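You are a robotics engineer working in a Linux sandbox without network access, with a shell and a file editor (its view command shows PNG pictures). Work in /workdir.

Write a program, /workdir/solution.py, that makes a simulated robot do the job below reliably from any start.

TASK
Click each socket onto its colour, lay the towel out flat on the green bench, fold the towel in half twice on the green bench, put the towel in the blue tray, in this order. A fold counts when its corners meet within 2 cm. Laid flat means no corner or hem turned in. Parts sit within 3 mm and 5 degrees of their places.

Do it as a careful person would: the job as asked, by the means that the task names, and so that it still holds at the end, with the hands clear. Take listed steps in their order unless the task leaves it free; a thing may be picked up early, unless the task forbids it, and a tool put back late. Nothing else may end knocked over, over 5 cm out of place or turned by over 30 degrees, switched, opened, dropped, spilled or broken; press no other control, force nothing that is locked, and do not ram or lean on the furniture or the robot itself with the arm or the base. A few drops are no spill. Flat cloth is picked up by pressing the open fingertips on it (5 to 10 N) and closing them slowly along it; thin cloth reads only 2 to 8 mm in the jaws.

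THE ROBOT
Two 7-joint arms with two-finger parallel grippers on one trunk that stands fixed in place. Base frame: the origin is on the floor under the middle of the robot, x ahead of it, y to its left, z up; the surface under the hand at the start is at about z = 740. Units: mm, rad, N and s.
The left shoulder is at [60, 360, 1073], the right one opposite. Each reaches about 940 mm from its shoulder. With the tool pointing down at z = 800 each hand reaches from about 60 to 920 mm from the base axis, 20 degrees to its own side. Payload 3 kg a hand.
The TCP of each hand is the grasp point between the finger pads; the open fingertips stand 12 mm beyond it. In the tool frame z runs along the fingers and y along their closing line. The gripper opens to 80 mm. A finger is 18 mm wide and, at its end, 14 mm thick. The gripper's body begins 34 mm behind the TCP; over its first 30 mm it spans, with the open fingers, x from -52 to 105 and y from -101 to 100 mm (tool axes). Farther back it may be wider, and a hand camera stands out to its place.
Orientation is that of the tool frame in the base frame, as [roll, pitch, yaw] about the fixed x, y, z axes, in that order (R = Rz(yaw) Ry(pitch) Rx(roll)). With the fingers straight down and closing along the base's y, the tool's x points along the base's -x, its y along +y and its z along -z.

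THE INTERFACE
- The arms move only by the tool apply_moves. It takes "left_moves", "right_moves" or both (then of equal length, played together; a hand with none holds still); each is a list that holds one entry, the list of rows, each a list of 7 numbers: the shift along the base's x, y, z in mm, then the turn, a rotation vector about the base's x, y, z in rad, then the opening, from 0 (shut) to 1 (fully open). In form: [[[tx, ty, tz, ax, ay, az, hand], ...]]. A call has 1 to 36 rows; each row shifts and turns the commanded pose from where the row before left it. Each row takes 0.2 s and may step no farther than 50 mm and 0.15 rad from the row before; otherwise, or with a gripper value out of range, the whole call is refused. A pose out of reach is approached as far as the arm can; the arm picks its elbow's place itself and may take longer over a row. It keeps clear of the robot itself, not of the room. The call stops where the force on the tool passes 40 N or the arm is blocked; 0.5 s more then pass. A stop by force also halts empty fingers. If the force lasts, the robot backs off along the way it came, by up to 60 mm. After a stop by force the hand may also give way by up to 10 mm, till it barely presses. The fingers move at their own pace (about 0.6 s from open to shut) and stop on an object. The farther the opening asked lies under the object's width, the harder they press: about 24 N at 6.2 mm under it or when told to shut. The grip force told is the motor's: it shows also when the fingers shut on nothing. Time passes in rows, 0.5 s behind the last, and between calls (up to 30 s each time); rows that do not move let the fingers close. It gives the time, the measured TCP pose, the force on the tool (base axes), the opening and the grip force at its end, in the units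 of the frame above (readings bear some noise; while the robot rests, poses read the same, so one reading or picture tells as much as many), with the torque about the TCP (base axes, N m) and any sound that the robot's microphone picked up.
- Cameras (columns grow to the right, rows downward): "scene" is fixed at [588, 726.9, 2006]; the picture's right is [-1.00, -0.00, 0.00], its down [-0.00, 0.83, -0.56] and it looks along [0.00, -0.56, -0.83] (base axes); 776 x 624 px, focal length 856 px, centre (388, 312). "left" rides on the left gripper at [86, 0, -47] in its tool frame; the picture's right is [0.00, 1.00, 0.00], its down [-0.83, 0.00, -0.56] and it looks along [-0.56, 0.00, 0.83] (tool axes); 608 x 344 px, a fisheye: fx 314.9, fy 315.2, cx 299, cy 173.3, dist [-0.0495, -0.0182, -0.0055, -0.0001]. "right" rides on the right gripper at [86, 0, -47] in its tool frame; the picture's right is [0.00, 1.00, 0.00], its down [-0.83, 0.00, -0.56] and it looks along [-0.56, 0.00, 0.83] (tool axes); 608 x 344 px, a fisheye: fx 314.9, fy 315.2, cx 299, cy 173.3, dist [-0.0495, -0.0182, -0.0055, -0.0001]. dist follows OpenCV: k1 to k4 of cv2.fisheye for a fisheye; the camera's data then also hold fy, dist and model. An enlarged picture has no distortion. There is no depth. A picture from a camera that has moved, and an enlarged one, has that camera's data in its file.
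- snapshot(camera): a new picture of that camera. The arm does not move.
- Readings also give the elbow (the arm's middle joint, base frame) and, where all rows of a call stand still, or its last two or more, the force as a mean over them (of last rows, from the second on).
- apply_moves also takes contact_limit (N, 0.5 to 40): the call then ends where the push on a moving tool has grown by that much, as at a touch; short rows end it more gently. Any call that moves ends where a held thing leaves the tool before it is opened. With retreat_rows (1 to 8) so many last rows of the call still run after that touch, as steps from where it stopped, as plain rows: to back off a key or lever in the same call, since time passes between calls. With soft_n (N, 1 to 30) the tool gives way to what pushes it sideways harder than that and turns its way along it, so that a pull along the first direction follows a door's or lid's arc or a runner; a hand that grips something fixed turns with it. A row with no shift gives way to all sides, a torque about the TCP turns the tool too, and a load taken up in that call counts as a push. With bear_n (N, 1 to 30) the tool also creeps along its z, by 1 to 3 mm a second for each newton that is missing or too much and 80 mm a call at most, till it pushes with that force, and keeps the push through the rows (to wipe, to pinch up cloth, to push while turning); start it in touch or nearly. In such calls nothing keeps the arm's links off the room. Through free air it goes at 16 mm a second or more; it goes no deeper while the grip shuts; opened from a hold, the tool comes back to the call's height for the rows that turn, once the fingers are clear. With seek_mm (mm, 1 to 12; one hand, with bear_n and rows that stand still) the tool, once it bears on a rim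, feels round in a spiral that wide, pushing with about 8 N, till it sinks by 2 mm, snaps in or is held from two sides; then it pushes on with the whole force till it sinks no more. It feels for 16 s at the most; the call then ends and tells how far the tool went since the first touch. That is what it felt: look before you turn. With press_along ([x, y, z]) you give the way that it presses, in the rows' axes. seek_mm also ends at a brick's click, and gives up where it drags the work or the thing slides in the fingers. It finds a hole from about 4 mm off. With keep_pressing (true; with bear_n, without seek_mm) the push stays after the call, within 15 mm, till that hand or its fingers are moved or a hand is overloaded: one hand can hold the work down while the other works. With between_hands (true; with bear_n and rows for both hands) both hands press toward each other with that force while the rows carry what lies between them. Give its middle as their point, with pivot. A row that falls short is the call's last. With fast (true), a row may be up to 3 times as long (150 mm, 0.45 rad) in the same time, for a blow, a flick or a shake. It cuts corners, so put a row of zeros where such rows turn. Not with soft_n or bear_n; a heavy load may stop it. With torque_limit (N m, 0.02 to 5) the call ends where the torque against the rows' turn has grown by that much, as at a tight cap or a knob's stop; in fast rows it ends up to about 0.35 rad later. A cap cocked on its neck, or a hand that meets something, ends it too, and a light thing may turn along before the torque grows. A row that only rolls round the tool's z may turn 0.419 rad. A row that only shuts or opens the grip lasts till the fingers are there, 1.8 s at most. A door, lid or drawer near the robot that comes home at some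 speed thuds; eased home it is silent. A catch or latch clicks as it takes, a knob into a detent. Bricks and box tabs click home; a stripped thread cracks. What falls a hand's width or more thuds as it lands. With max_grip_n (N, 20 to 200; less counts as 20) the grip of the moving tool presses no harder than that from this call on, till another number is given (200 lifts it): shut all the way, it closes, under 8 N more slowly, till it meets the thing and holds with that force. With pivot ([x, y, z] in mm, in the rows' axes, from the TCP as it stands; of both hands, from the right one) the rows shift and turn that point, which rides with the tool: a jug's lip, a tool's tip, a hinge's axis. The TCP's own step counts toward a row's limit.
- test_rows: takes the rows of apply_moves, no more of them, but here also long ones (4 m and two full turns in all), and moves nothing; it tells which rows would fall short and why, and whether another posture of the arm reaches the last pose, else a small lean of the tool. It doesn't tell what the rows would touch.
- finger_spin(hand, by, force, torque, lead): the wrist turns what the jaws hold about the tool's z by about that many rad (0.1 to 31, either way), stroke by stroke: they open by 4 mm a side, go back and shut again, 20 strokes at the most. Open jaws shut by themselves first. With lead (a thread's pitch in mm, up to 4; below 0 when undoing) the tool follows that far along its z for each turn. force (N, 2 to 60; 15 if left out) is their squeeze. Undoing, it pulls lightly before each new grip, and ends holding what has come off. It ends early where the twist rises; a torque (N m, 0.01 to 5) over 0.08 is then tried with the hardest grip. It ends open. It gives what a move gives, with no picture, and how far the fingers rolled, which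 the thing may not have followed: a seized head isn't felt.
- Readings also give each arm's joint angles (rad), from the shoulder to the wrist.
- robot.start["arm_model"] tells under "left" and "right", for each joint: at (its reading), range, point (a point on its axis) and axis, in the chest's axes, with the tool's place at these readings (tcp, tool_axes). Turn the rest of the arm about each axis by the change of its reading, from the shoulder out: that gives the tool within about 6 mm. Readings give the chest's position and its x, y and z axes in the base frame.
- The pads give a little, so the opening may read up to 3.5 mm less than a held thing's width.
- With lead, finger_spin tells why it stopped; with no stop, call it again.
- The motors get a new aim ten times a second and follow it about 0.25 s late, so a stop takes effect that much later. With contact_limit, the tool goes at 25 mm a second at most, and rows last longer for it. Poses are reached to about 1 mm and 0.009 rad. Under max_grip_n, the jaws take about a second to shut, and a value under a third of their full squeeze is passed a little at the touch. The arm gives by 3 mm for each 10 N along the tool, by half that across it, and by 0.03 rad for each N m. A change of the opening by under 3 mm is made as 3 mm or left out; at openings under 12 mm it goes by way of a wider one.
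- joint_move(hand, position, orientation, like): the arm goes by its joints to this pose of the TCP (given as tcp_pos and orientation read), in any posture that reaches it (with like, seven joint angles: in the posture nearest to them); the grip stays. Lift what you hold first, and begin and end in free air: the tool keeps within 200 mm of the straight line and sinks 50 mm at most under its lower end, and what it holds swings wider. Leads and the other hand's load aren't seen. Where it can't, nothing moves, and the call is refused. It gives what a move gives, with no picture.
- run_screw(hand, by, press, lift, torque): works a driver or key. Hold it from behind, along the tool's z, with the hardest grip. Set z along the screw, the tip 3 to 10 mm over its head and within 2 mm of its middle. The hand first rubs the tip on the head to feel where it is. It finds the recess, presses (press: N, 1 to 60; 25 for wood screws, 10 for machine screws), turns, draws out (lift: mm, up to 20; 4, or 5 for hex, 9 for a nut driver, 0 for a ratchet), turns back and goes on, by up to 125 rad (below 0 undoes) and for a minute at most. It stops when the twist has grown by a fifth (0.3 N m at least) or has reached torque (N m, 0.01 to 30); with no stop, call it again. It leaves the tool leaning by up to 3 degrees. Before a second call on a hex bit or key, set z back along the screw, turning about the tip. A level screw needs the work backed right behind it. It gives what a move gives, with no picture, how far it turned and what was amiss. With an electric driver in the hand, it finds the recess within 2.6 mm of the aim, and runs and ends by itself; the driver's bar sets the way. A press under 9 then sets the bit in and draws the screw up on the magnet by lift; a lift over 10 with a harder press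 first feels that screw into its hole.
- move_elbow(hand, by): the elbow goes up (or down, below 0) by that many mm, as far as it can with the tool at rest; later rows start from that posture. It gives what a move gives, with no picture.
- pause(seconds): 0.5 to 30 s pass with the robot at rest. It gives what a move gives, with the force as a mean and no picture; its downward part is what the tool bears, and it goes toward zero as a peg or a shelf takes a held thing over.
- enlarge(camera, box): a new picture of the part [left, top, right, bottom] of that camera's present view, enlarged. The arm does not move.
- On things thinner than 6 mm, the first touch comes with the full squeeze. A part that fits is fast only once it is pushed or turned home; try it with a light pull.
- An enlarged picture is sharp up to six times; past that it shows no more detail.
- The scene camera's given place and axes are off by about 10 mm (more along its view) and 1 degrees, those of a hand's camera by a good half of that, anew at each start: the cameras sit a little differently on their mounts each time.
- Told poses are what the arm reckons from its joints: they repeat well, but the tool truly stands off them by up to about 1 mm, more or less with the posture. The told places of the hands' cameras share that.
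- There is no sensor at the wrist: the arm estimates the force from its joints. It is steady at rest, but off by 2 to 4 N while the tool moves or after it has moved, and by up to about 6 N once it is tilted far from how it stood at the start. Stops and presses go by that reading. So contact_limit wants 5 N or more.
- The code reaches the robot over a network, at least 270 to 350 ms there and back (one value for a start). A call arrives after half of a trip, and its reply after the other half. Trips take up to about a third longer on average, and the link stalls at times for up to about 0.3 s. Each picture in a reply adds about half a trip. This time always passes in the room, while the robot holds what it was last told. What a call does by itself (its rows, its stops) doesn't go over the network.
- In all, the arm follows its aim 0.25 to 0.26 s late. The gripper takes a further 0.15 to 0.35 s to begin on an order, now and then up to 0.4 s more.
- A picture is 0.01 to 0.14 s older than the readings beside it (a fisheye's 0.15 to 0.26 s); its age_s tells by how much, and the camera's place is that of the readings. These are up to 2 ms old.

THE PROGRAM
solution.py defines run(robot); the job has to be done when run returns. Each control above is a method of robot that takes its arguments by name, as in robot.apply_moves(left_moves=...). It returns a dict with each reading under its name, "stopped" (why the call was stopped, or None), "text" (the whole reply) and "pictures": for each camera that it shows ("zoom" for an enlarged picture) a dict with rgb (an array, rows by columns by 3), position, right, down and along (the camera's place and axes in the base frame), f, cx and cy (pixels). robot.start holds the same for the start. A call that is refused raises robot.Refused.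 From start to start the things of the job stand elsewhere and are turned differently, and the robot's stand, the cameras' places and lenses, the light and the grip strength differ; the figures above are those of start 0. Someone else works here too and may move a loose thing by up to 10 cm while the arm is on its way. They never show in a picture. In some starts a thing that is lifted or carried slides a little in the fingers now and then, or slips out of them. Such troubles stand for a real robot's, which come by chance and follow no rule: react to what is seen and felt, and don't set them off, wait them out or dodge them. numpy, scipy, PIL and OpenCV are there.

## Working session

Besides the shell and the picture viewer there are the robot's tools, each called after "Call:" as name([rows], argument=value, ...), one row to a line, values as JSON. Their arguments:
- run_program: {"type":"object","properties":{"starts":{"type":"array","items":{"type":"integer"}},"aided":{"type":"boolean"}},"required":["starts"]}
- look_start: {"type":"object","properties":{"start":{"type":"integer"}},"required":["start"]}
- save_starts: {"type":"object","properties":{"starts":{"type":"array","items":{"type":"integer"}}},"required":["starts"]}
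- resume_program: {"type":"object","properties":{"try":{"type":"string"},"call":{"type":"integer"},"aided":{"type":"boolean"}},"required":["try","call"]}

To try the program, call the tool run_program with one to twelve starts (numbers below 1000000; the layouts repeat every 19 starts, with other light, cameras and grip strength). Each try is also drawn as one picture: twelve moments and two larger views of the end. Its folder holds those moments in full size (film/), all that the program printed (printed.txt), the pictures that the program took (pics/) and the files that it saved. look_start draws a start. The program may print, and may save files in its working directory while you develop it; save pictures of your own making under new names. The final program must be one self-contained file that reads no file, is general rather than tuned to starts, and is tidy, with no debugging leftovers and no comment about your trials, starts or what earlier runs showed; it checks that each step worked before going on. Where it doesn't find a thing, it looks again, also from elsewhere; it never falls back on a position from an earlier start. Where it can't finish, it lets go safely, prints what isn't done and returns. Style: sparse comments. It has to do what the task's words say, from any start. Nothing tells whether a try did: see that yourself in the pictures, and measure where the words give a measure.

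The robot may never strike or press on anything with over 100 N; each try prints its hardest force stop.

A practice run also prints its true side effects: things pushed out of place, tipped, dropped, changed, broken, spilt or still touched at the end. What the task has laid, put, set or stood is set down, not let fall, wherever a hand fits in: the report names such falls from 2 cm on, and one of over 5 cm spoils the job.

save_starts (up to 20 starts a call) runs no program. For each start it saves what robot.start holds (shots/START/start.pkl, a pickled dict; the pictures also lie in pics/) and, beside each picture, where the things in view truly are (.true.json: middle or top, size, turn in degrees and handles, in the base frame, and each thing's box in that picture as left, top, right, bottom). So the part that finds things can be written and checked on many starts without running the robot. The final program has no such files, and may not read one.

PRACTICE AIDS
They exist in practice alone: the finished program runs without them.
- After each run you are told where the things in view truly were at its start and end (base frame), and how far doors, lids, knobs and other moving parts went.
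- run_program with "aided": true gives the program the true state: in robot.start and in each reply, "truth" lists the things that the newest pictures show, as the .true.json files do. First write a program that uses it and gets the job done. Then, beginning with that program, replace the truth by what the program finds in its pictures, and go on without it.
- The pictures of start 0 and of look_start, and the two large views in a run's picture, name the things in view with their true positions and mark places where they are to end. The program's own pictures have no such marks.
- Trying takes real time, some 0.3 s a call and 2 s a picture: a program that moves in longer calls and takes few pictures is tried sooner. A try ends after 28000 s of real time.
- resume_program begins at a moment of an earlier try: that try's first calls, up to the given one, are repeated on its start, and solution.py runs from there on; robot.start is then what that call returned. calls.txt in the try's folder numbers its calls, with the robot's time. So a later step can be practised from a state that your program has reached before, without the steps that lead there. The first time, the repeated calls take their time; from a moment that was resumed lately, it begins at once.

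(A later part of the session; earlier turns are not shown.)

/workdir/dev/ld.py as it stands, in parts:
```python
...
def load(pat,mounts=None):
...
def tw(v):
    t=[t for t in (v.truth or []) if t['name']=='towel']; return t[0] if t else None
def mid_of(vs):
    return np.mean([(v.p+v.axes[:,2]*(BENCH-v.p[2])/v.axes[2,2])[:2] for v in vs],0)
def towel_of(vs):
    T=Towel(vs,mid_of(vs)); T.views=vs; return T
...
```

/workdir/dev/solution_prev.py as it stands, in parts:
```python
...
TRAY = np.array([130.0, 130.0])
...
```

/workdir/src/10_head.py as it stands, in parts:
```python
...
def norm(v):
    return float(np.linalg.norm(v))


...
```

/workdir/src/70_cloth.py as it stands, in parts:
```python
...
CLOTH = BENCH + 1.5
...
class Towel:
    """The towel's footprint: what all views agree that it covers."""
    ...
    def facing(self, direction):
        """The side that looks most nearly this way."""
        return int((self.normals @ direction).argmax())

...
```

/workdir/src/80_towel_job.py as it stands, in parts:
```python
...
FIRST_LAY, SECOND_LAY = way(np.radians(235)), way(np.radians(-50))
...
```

```bash
cd /workdir; python3 dev/br.py '100_*' | cut -c1-1000; cat > dev/pk2.py <<'E'
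exec(open('/workdir/dev/ld.py').read())
import re
def one(run,n): return load(f'{run}/v{n:03d}_*')[0]
def corners(run,n): return np.array(tw(one(run,n))['own_corners'])
def offs(C,u,v):
    P=np.c_[C[:,:2]@u,C[:,:2]@v]; P-=P.mean(0); D=np.linalg.norm(C[:,None]-C,axis=2)
    return 'u %s v %s z %s max %d'%(P[:,0].round().astype(int),P[:,1].round().astype(int),(C[:,2]-740).astype(int),D.max())
for d in sorted(glob.glob('/workdir/runs/'+sys.argv[1])):
    run=os.path.basename(d); L=open(d+'/log.txt').read().split('\n')
    last=0; flat=None; st=None
    for i,l in enumerate(L):
        m=re.search(r' v(\d+)_',l)
        if m: last=int(m.group(1))
        if l.startswith('## fold 1'): flat=last; st=None
        if l.startswith('## fold 2'):
            C0=corners(run,flat); C=corners(run,last); B=np.argsort(C0[:,0])[:2]; T=np.argsort(C0[:,0])[2:]
            B=B[np.argsort(C[B,0])]; T=T[np.argsort(C[T,0])]; st=1; order=[T[0],B[0],B[1],T[1]]; print(run[9:])
        if l.startswith(('spine','lag','TROUBLE')) and st: print('       ',l[:90])
        if l.startswith('TROUBLE'): st=None
        if l.startswith('STATE') and st:
            C=corners(run,last); P=towel_of([one(run,n) for n in range(last-3,last+1)]); k=P.facing(SECOND_LAY); u=-P.normals[k]; v=P.normals[(k+1)%4]
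            print('  bench',last,offs(C[order],u,v),np.roll(P.lengths,-k).round().astype(int),np.roll(P.gaps,-k).round().astype(int),'%.0f'%P.astray.max())
        if l.startswith('IN TRAY') and st:
            C=corners(run,last); P=Towel([one(run,last-1),one(run,last)],mid_of([one(run,last)]),z=CLOTH+5); k=P.facing([0,-1]); u=-P.normals[k]; v=P.normals[(k+1)%4]
            print('  tray ',last,offs(C[order],u,v),np.roll(P.lengths,-k).round().astype(int),np.roll(P.gaps,-k).round().astype(int))
E
python3 dev/pk2.py '100_*'
```

```text
start513 SOCKETS done 333.20 [.40] S STRAYED [.41] S [.74] S [.79] S [.81] S [.80] S [.76] S [.82] S [.83] S [.00] sweep37 [.98] str361 [.00] F1@952 [.50] F2 p5.5 a4.4 [.25] TOW s10.1 [.25] TOW s7.8 TRAY END@1162
start514 !<the socket is not on its stud> !<the socket is not in the fingers> SOCKETS done 643.30 [.28] S [.58] S [.89] S [.02] F1@858 [.51] F2 p3.6 a5.3 [.25] TOW s6.8 [.24] TOW s7.9 TRAY END@1037
start515 SOCKETS done 341.10 [.48] S [.82] S [.91] N [.98] str350 [.02] F1@571 [.51] F2 p3.6 a5.0 [.25] TOW s16.6 [.25] TOW s6.8 TRAY END@745
start516 SOCKETS done 384.40 [.19] o [.41] S [.57] o [.39] S [.72] S [.00] F1@706 [.50] F2 p6.3 a5.0 [.25] TOW s6.9 [.25] TOW s9.2 TRAY END@900
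start517 !<the socket is not where it was> SOCKETS done 392.50 [.23] S [.60] S [.99] str363 [.00] F1@570 [.51] F2 p4.1 a6.3 [.25] TOW s4.8 [.24] TOW s5.9 TRAY END@752
start518 SOCKETS done 337.00 [.20] S [.61] S !<the towel slipped out of the fin> [.30] o [.25] o [.23] o [.25] S [.70] S [.00] sweep17 [.01] F1@780 [.50] F2 p4.3 a6.5 [.25] TOW s11.9 [.24] TOW s5.8 TRAY END@977
start520 !<the socket is not where it was> SOCKETS done 339.70 [.20] S [.48] S [.02] F1@506 [.52] F2 p4.4 a4.8 [.25] TOW s19.4 [.25] TOW s7.7 TRAY END@693
start522 !<the fingers met something> !<the fingers met something> !<the fingers met something> !<the fingers met something> SOCKETS done 475.40 [.20] o [.37] S [.65] S [.91] N [.01] F1@723 [.51] F2 p3.9 a5.2 [.25] TOW s18.4 [.26] TOW s7.8 TRAY END@906
start525 !<a hand did not get through: stop> !<a hand did not get through: stop> !<a hand did not get through: stop> !<a hand did not get through: stop> !<a hand did not get through: stop> SOCKETS done 600.40 [.29] S [.53] S [.94] N [.99] str359 [.00] F1@832 [.51] F2 p4.0 a5.0 [.25] TOW s14.9 [.25] TOW s9.6 TRAY END@1009
start526 !<a hand did not get through: stop> !<a hand did not get through: stop> !<the socket is not where it was> !<the socket is not where it was> !<the socket is not in the fingers> !<the socket is not where it was> !<the socket is not where it was> !<the socket is not in the fingers> !<the socket is not where it was> !<the socket is not where it was> !<the socket is not where it was> !<the socket is not where it was> !<a socket will not go on> !<a socket will not go on> !<a socket will not go on> !<a socket will not go on> !<a socket will not go on> !<a socket will not go on> !<a socket will not go on> !<a socket will not go on>
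start529 SOCKETS done 313.80 [.24] S [.48] S [.00] str362 [.01] F1@499 [.52] F2 p4.2 a5.5 [.25] TOW s7.3 [.24] TOW s7.9 TRAY END@672
start531 SOCKETS done 401.50 [.22] S [.47] S [.91] N [.01] F1@580 [.52] F2 p2.1 p3.4 a4.2 [.25] TOW s13.9 [.24] TOW s8.6 TRAY END@768
513
  bench 136 u [ 0  2  5 -7] v [ 5 -3 -5  3] z [1 2 1 1] max 14 [184 186 193 184] [4 5 8 7] 1
        spine 10.10
  bench 142 u [ 1  1  4 -6] v [ 5 -3 -5  3] z [2 3 1 1] max 14 [183 195 194 168] [1 8 9 6] 2
        spine 7.80
        lag 3.06 true [140, 138, 142, 144] z [10, 8, 6, 5]
  tray  148 u [-2 -2  3  1] v [ 0 -5 -4  8] z [9 9 6 5] max 14 [185 187 188 171] [ 1  4  5 11]
514
  bench 145 u [-2  4  2 -5] v [ 2 -3 -3  3] z [7 4 2 1] max 11 [184 184 191 180] [2 5 6 4] 2
        spine 6.80
  bench 151 u [-2  4  2 -4] v [ 2 -2 -4  4] z [7 4 2 1] max 10 [183 196 193 161] [1 9 8 2] 2
        spine 7.90
        lag 3.38 true [130, 132, 130, 130] z [11, 9, 7, 5]
  tray  157 u [-2  2  0  0] v [ 1 -2 -2  3] z [11  9  7  5] max 6 [180 191 189 143] [ 1  7  6 13]
515
  bench 102 u [ 2  4  2 -8] v [-1 -2  0  4] z [8 4 1 1] max 14 [184 179 194 181] [2 3 7 3] 1
        spine 16.60
  bench 108 u [ 2  4  2 -7] v [-2 -3  0  5] z [8 4 1 1] max 13 [189 192 196 166] [ 0 11  9  2] 3
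        spine 6.80
        lag 0.66 true [132, 131, 130, 130] z [12, 8, 7, 5]
  tray  114 u [ 2  0  0 -2] v [-3 -1  0  4] z [12  8  7  5] max 10 [180 144 193 171] [12  2  8 10]
516
  bench 108 u [  3   5   3 -11] v [ 3 -4 -5  6] z [4 3 2 1] max 19 [184 180 190 183] [ 3  0  5 12] 1
        spine 6.90
  bench 114 u [ 0  7  3 -9] v [ 3 -5 -5  7] z [4 4 2 1] max 19 [185 189 191 176] [ 3  5 12  4] 4
        spine 9.20
        lag -3.27 true [133, 136, 135, 135] z [8, 8, 6, 6]
  tray  120 u [-2  1  0  0] v [ 3 -4 -4  5] z [8 8 6 6] max 10 [181 192 189 154] [ 1  5 10  6]
517
  bench 105 u [  1   5   4 -10] v [ 1 -4 -1  4] z [9 3 1 1] max 16 [184 183 192 186] [4 3 5 6] 1
        spine 4.80
  bench 111 u [ 0  4  5 -9] v [-1 -4  0  5] z [9 3 1 1] max 16 [170 195 198 175] [12  8  6 10] 4
        spine 5.90
        lag 6.05 true [149, 157, 161, 161] z [14, 11, 11, 5]
  tray  117 u [-7  4  3 -1] v [-2 -7  1  7] z [13  8  7  5] max 14 [157 156 183 163] [16 11 12 12]
518
  bench 118 u [  4   6   6 -16] v [ 2 -5 -5  8] z [7 4 1 1] max 25 [184 185 187 181] [4 0 6 9] 3
        spine 11.90
  bench 124 u [  3   4   7 -14] v [-1 -7 -3 11] z [8 5 1 1] max 25 [181 191 193 172] [ 2  1 14  5] 5
        spine 5.80
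        lag 3.35 true [156, 156, 161, 161] z [16, 14, 6, 6]
  tray  130 u [-4 -2  3  3] v [-5 -8  2 11] z [16 14  6  5] max 21 [175 194 192 158] [ 5  6  7 14]
520
  bench 98 u [  2   5   5 -12] v [ 1 -4 -2  5] z [16  2  1  1] max 20 [186 185 192 180] [2 5 6 3] 2
        spine 19.40
  bench 104 u [ -1   6   4 -10] v [ 1 -4 -2  5] z [16  2  1  1] max 18 [186 195 192 173] [2 9 7 4] 5
        spine 7.70
        lag -0.39 true [132, 133, 130, 127] z [20, 7, 6, 5]
  tray  110 u [ 1  3  0 -4] v [-1 -1 -1  3] z [20  7  6  5] max 16 [174 159 185 157] [4 2 5 9]
522
  bench 133 u [ 1  2  3 -7] v [ 2 -2 -4  5] z [7 2 1 1] max 13 [185 183 192 181] [3 5 7 4] 1
        spine 18.40
  bench 139 u [ 0  2  3 -5] v [ 1 -2 -5  6] z [7 2 1 1] max 14 [185 196 193 178] [ 0  8 10  3] 2
        spine 7.80
        lag -1.42 true [129, 127, 128, 126] z [9, 7, 6, 5]
  tray  145 u [ 1  0  1 -2] v [ 0 -1 -3  4] z [10  7  6  5] max 7 [175 135 193 170] [5 3 7 6]
525
  bench 147 u [-1  5  3 -7] v [ 1 -2 -4  5] z [11  2  1  1] max 13 [185 186 191 184] [6 3 5 4] 1
        spine 14.90
  bench 153 u [-1  5  3 -7] v [ 0 -2 -3  5] z [10  2  1  1] max 13 [183 197 193 178] [2 7 6 5] 1
        spine 9.60
        lag 7.60 true [145, 154, 153, 152] z [11, 7, 7, 5]
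  tray  159 u [-7  4  2  1] v [-5 -2  0  7] z [12  8  7  5] max 15 [182 191 188 169] [ 1  4 10 10]
529
  bench 94 u [ 1  4  3 -8] v [ 1 -3 -3  5] z [11  3  1  1] max 14 [186 183 192 183] [2 3 5 3] 1
        spine 7.30
  bench 100 u [ 1  4  3 -8] v [-1 -2 -2  5] z [12  3  1  1] max 15 [181 192 195 162] [1 7 8 3] 2
        spine 7.90
        lag 5.88 true [131, 131, 127, 131] z [15, 7, 5, 5]
  tray  106 u [ 1  1  2 -4] v [-1 -1 -2  3] z [14  7  5  5] max 11 [175 160 188 166] [ 2  2  9 12]
531
  bench 100 u [ 3  2 -1 -4] v [ 2 -2  0 -1] z [5 3 3 1] max 8 [186 181 189 183] [5 6 4 5] 2
        spine 13.90
  bench 106 u [ 2  1 -1 -3] v [ 0 -2  1  1] z [6 4 3 1] max 7 [185 195 189 160] [ 0 11  5  3] 4
        spine 8.60
        lag 2.14 true [129, 124, 123, 125] z [10, 8, 7, 5]
  tray  112 u [ 2 -1 -2  0] v [ 0 -1  1  0] z [10  8  7  5] max 5 [181 192 184 155] [ 0  7  4 10]
```

```bash
cd /workdir; grep -v '^judge\|^track' runs/100_start513/log.txt | sed -n '/^IN TRAY/,$p' | cut -c1-250 | tail -50; cat runs/100_start513/printed.txt; grep -h '^found\|^TROUBLE\|^##\|^close\|^stands\|^set down\|^stacked' runs/100_start526/log.txt | cut -c1-140 | sed -n '9,70p'
```

```text
IN TRAY 0.24 open 0.26 z [9, 6, 5, 9] d [5, 12, 9, 5, 14, 7] [187.4,171.1,185.5,187.0] [4.9,10.1,1.9,3.2] [1.32,1.36,1.1,2.0] -13.32
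END open 0.26 z [9, 6, 5, 9] d [5, 12, 9, 5, 14, 7]
  #539 t=1164 2  (l [400.2,558.7,1070.2] (0 1 -2) 79.80 0)   | stops so far: 1, the hardest at 40 N
  #540 t=1168 16  (r [547.5,-589.2,1084.4] (-1 -2 -2) 80.00 0)   | stops so far: 1, the hardest at 40 N
  #541 v149_overlook right
tray [560.0,-573.5] -2.00 0.72
  #542 t=1172 10  (r [687.2,-578.0,795.1] (0 1 -1) 26.20 0)   | stops so far: 1, the hardest at 40 N
  #543 t=1174 7 {'contact_limit': 9} (r [687.4,-578.1,763.9] (-1 -1 0) 26.20 0)   | stops so far: 1, the hardest at 40 N
  #544 t=1176 3  (r [687.5,-578.0,764.1] (-1 -1 0) 2.90 42)   | stops so far: 1, the hardest at 40 N
wall 2.90
  #545 t=1182 23  (r [579.7,-291.0,765.0] (-1 0 -3) 2.90 42)   | stops so far: 1, the hardest at 40 N
  #546 t=1183 1  (r [579.8,-290.6,764.9] (-2 1 -1) 25.80 0)   | stops so far: 1, the hardest at 40 N
  #547 t=1185 3  (r [579.9,-290.5,869.6] (-2 -1 -2) 25.80 0)   | stops so far: 1, the hardest at 40 N
  #548 t=1187 7  (r [455.5,-244.3,1084.7] (0 0 -1) 80.00 0)   | stops so far: 1, the hardest at 40 N
  #549 v150_overlook right
tray [469.0,-226.5] -29.00 0.70
  #550 t=1191 joint_move {'hand': 'right', 'position': [455.5, -244.3, 1084.7], 'orientation': [-3.14, -0.394, -2.243], 'like': [0.28459978565676125, -0.20642318964283074, 0.0, 2.206, 0.0, 1.142015843232624, -0.6143107435778938]} (r [455.3,-245.0,108
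straightened right [1.54,-0.44,-1.03,2.21,-0.48,1.59,-0.18] [0.09,-0.22,0.27,2.24,-0.15,1.46,-0.51] 18.67
  #551 t=1194 11  (l [400.6,559.8,1069.5] (-1 0 -2) 79.80 0) (r [400.3,-559.3,1069.8] (-1 1 -1) 80.00 0)   | stops so far: 1, the hardest at 40 N
real time 2323.84
stacked green [467.9,353.9,794.3] [-0.0,-1.0,0.0] 0.04
stacked green [593.2,282.9,794.3] [0.06,1.0,0.0] 0.07
stacked green [747.9,343.4,794.3] [-0.71,0.71,0.0] 0.04
stacked green [681.2,332.1,794.3] [-0.71,0.71,0.0] 0.05
stacked green [552.5,425.1,794.3] [-0.26,-0.97,0.0] 0.08
stacked green [687.5,417.7,794.3] [-0.87,-0.5,0.0] 0.06
found green [596.7,426.3,750.3] [-0.29,0.96,0.0] 0.46 False
## purple [673.6,403.7,774.0] [0.0,-0.0,0.0,-0.29] left True
close [0.0,0.25,0.0] [0.0,0.0,1.0] 0.51 0.24
## blue [548.4,406.7,774.0] [0.0,-0.0,0.0,-0.29] left True
close [0.5,-0.5,0.0] [0.0,0.0,1.0] 0.48 0.22
## yellow [666.9,349.4,774.0] [0.0,-0.0,0.0,-0.29] left True
close [-0.5,0.5,0.0] [0.0,0.0,1.0] 0.50 0.26
## orange [733.6,360.7,774.0] [0.0,-0.0,0.0,-0.29] left True
close [-0.5,0.5,0.0] [0.0,0.0,1.0] 0.57 0.30
## red [582.1,314.7,774.0] [0.0,-0.0,0.0,-1.19] left True
close [-0.5,-0.5,0.0] [0.0,0.0,1.0] 0.45 0.28
## pink [473.9,328.9,774.0] [0.0,-0.0,0.0,-0.29] left True
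close [0.5,-0.25,0.0] [0.0,0.0,1.0] 0.42 0.20
TROUBLE a hand did not get through: stopped in row 4 (left hand): the held thing left the tool; the commanded pose is now the measured one
found pink [441.5,325.7,759.9] [0.32,-0.95,0.0] 0.23 False
found green [596.4,427.0,750.3] [-0.29,0.96,0.0] 0.41 False
found white [490.6,438.6,754.8] [-0.19,0.98,0.0] 0.54 False
## white [486.8,458.2,757.0] [-0.59,-0.11,0.0,-1.38] left True
close [-0.5,1.0,0.0] [-0.19,0.98,0.0] 0.50 0.34
TROUBLE a hand did not get through: stopped in row 16 (left hand): the held thing left the tool; the commanded pose is now the measured one
found pink [633.3,-5.7,747.9] [0.99,0.13,0.0] 0.24 False
found green [596.5,426.8,750.3] [-0.29,0.96,0.0] 0.41 False
found white [510.2,370.5,766.8] [0.81,-0.59,0.0] 0.54 False
## green [590.7,446.0,757.0] [-0.57,-0.17,0.0,-1.28] left True
close [0.75,-0.5,0.0] [-0.34,0.94,0.0] 0.35 0.27
set down [-0.24,0.14,-0.2]
stands [604.2,384.0,752.0] [0.0,0.0,1.0] 0.43
## green [604.2,384.0,774.0] [0.0,-0.0,0.0,-0.29] left True
close [0.25,0.0,0.0] [0.0,0.0,1.0] 0.50 0.24
## white [523.1,361.1,768.8] [0.0,-0.0,0.0,-0.63] left False
close [0.0,0.0,0.0] [0.79,-0.61,0.0] 0.37 0.30
set down [-0.16,0.48,0.0]
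stands [493.4,395.3,766.8] [0.71,-0.71,0.0] 0.55
## pink [655.1,-2.9,757.0] [-0.06,0.45,0.0,-3.01] left True
close [3.8,-5.5,0.0] [0.94,0.35,0.0] 0.06 0.07
TROUBLE the socket is not where it was
found pink [441.7,326.0,759.9] [0.32,-0.95,0.0] 0.23 False
found white [493.2,395.6,766.8] [0.71,-0.71,0.0] 0.55 False
## white [513.0,375.8,771.0] [0.53,0.53,-0.0,-0.79] left True
close [0.25,0.0,0.0] [0.73,-0.69,0.0] 0.36 0.23
set down [0.1,0.42,0.42]
stands [564.4,384.0,752.0] [0.0,0.0,1.0] 0.29
## white [564.4,384.0,774.0] [0.0,-0.0,0.0,-0.29] left True
close [0.5,0.25,0.0] [0.0,0.0,1.0] 0.51 0.22
## pink [446.7,310.8,768.5] [0.0,-0.0,0.0,-1.25] left False
close [3.2,-4.0,0.0] [0.05,-1.0,0.0] 0.07 0.09
TROUBLE the socket is not where it was
found pink [680.3,68.6,747.9] [0.73,-0.69,0.0] 0.13 False
stacked pink [475.5,286.2,805.9] [-0.71,-0.71,0.0] 0.03
stacked pink [510.6,275.1,805.9] [-0.97,0.26,0.0] 0.06
stacked pink [537.3,296.1,805.9] [-0.26,-0.97,0.0] 0.04
stacked pink [562.1,295.9,805.9] [0.5,-0.87,0.0] 0.05
stacked pink [617.1,283.6,798.0] [0.0,0.0,1.0] 0.02
stacked pink [675.0,285.2,798.0] [0.0,0.0,1.0] 0.05
stacked pink [705.3,272.6,805.9] [-0.71,0.71,0.0] 0.07
found pink [440.1,310.3,759.9] [0.88,0.47,0.0] 0.31 False
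```

```bash
cd /workdir; ls src dev; wc -l src/*; cat src/10_head.py; cat src/90_run.py; cat dev/build.sh
```

```text
dev:
a1.py
a2.py
ap.py
base.py
br.py
brief.sh
build.sh
cal.pkl
cl.py
corn.py
crop.py
curl.npy
curl.py
dry.py
ed.py
f1.py
f2.py
go.sh
hang.py
hang2.py
hooks.py
ih.py
jj.py
k1.py
last.sh
layouts.py
lays.py
ld.py
lg.sh
ln.py
lr.sh
m0.png
m1.png
m2.png
m3.png
m4.png
mix.py
mkst.py
mock.py
mont.py
old_80.py
p.py
pb.py
pics.py
pk.py
pk2.py
q.py
q2.py
red.py
res.sh
rv.sh
sc.py
show.py
socks.pkl
solution_prev.py
src_042
src_047
src_050
st408.py
st451.py
st451b.py
state.py
states.txt
states_strip.txt
stub.py
sum.sh
surveys.pkl
sv.py
t.py
tab.py
tb.sh
tf.sh
tl.py
v.png
v2.png
x1.py
x10.py
x11.py
x12.py
x13.py
x14.py
x15.py
x16.py
x17.py
x18.py
x2.py
x20.py
x21.py
x22.py
x23.py
x24.py
x25.py
x26.py
x27.py
x28.py
x29.py
x3.py
x30.py
x31.py
x32.py
x33.py
x34.py
x4.py
x40.py
x41.py
x42.py
x43.py
x44.py
x45.py
x5.py
x6.py
x7.py
x8.py
x9.py
x_core.py
xc.py
xp.py
xr.py
xr.sh
xt.py

src:
10_head.py
20_view.py
30_rail.py
40_sockets.py
50_arms.py
60_socket_job.py
70_cloth.py
75_tray.py
80_towel_job.py
90_run.py
    90 src/10_head.py
   170 src/20_view.py
   162 src/30_rail.py
   144 src/40_sockets.py
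   210 src/50_arms.py
   500 src/60_socket_job.py
   126 src/70_cloth.py
    88 src/75_tray.py
   639 src/80_towel_job.py
    19 src/90_run.py
  2148 total
"""Clicks the sockets onto their rail, then spreads the towel, folds it twice and lays it in the tray.

Units are mm, rad and N in the robot's base frame.
"""
from itertools import count, islice, permutations, product, zip_longest

import cv2
import numpy as np
from scipy.ndimage import gaussian_filter1d, minimum_filter1d
from scipy.optimize import least_squares
from scipy.spatial.transform import Rotation

HANDS = ("left", "right")
SIDE = {"left": 1, "right": -1}
BENCH = 740.0
GIVE_UP = 3000.0
UP = np.array([0.0, 0.0, 1.0])
DOWN = np.diag([-1.0, 1.0, -1.0])
SQUARE = np.array([[1.0, 1], [-1, 1], [-1, -1], [1, -1]])


class Trouble(Exception):
    """A step did not work out; it may be tried again."""


def other_hand(hand):
    return HANDS[hand == "left"]


def rot(vector):
    return Rotation.from_rotvec(vector).as_matrix()


def rotvec(matrix):
    return Rotation.from_matrix(matrix).as_rotvec()


def tool(yaw=0.0, pitch=0.0):
    """Fingers down, turned by yaw; a positive pitch lifts the camera."""
    return rot([0, 0, yaw]) @ rot([0, pitch, 0]) @ DOWN


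def norm(v):
    return float(np.linalg.norm(v))


def unit(v):
    v = np.asarray(v, float)
    return v / (np.linalg.norm(v, axis=-1, keepdims=True) + 1e-12)


def at(xy, z):
    return np.array([xy[0], xy[1], z], float)


def heading(v):
    return float(np.arctan2(v[1], v[0]))


def way(angle):
    return np.array([np.cos(angle), np.sin(angle)])


def across(v):
    return np.array([-v[1], v[0]])


def wrap(angle):
    return (angle + np.pi) % (2 * np.pi) - np.pi


def frame_along(z, x=(1.0, 0.0, 0.0)):
    """A frame with the given z axis whose x axis is as near to x as can be."""
    z = unit(z)
    y = np.cross(z, x)
    if norm(y) < 1e-6:
        y = np.cross(z, [0, 1.0, 0])
    y = unit(y)
    return np.column_stack([np.cross(y, z), y, z])


def turn_between(a, b):
    """The least turn, as a rotation vector, that takes direction a to direction b."""
    return unit(np.cross(a, b)) * np.arccos(np.clip(a @ b, -1, 1))


def box_corners(low, high):
    return np.array([[x, y, z] for x in (low[0], high[0]) for y in (low[1], high[1]) for z in (low[2], high[2])], float)




# ---------------------------------------------------------------- the job

def run(robot):
    arms = Arms(robot)
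    sockets = SocketJob(arms)
    try:
        sockets.run()
    except Trouble as trouble:
        print(f"Not done: the sockets ({trouble}) and the towel.")
    else:
        towel = TowelJob(arms, sockets.rail, sockets.board)
        for name, step in (("the towel", towel.run), ("putting the tray back", towel.return_tray)):
            try:
                step()
            except Trouble as trouble:
                print(f"Not done: {name} ({trouble}).")
    arms.park(*HANDS)
#!/bin/bash
# build.sh [experiment.py] -> development build with hooks;  build.sh final -> clean file
cd /workdir
if [ "$1" = final ]; then cat src/[0-9]*.py | grep -v '^ *note(' > solution.py; else cat src/[0-9]*.py $1 dev/hooks.py > solution.py; fi
python3 -c "import ast;ast.parse(open('solution.py').read())" && wc -l solution.py
```

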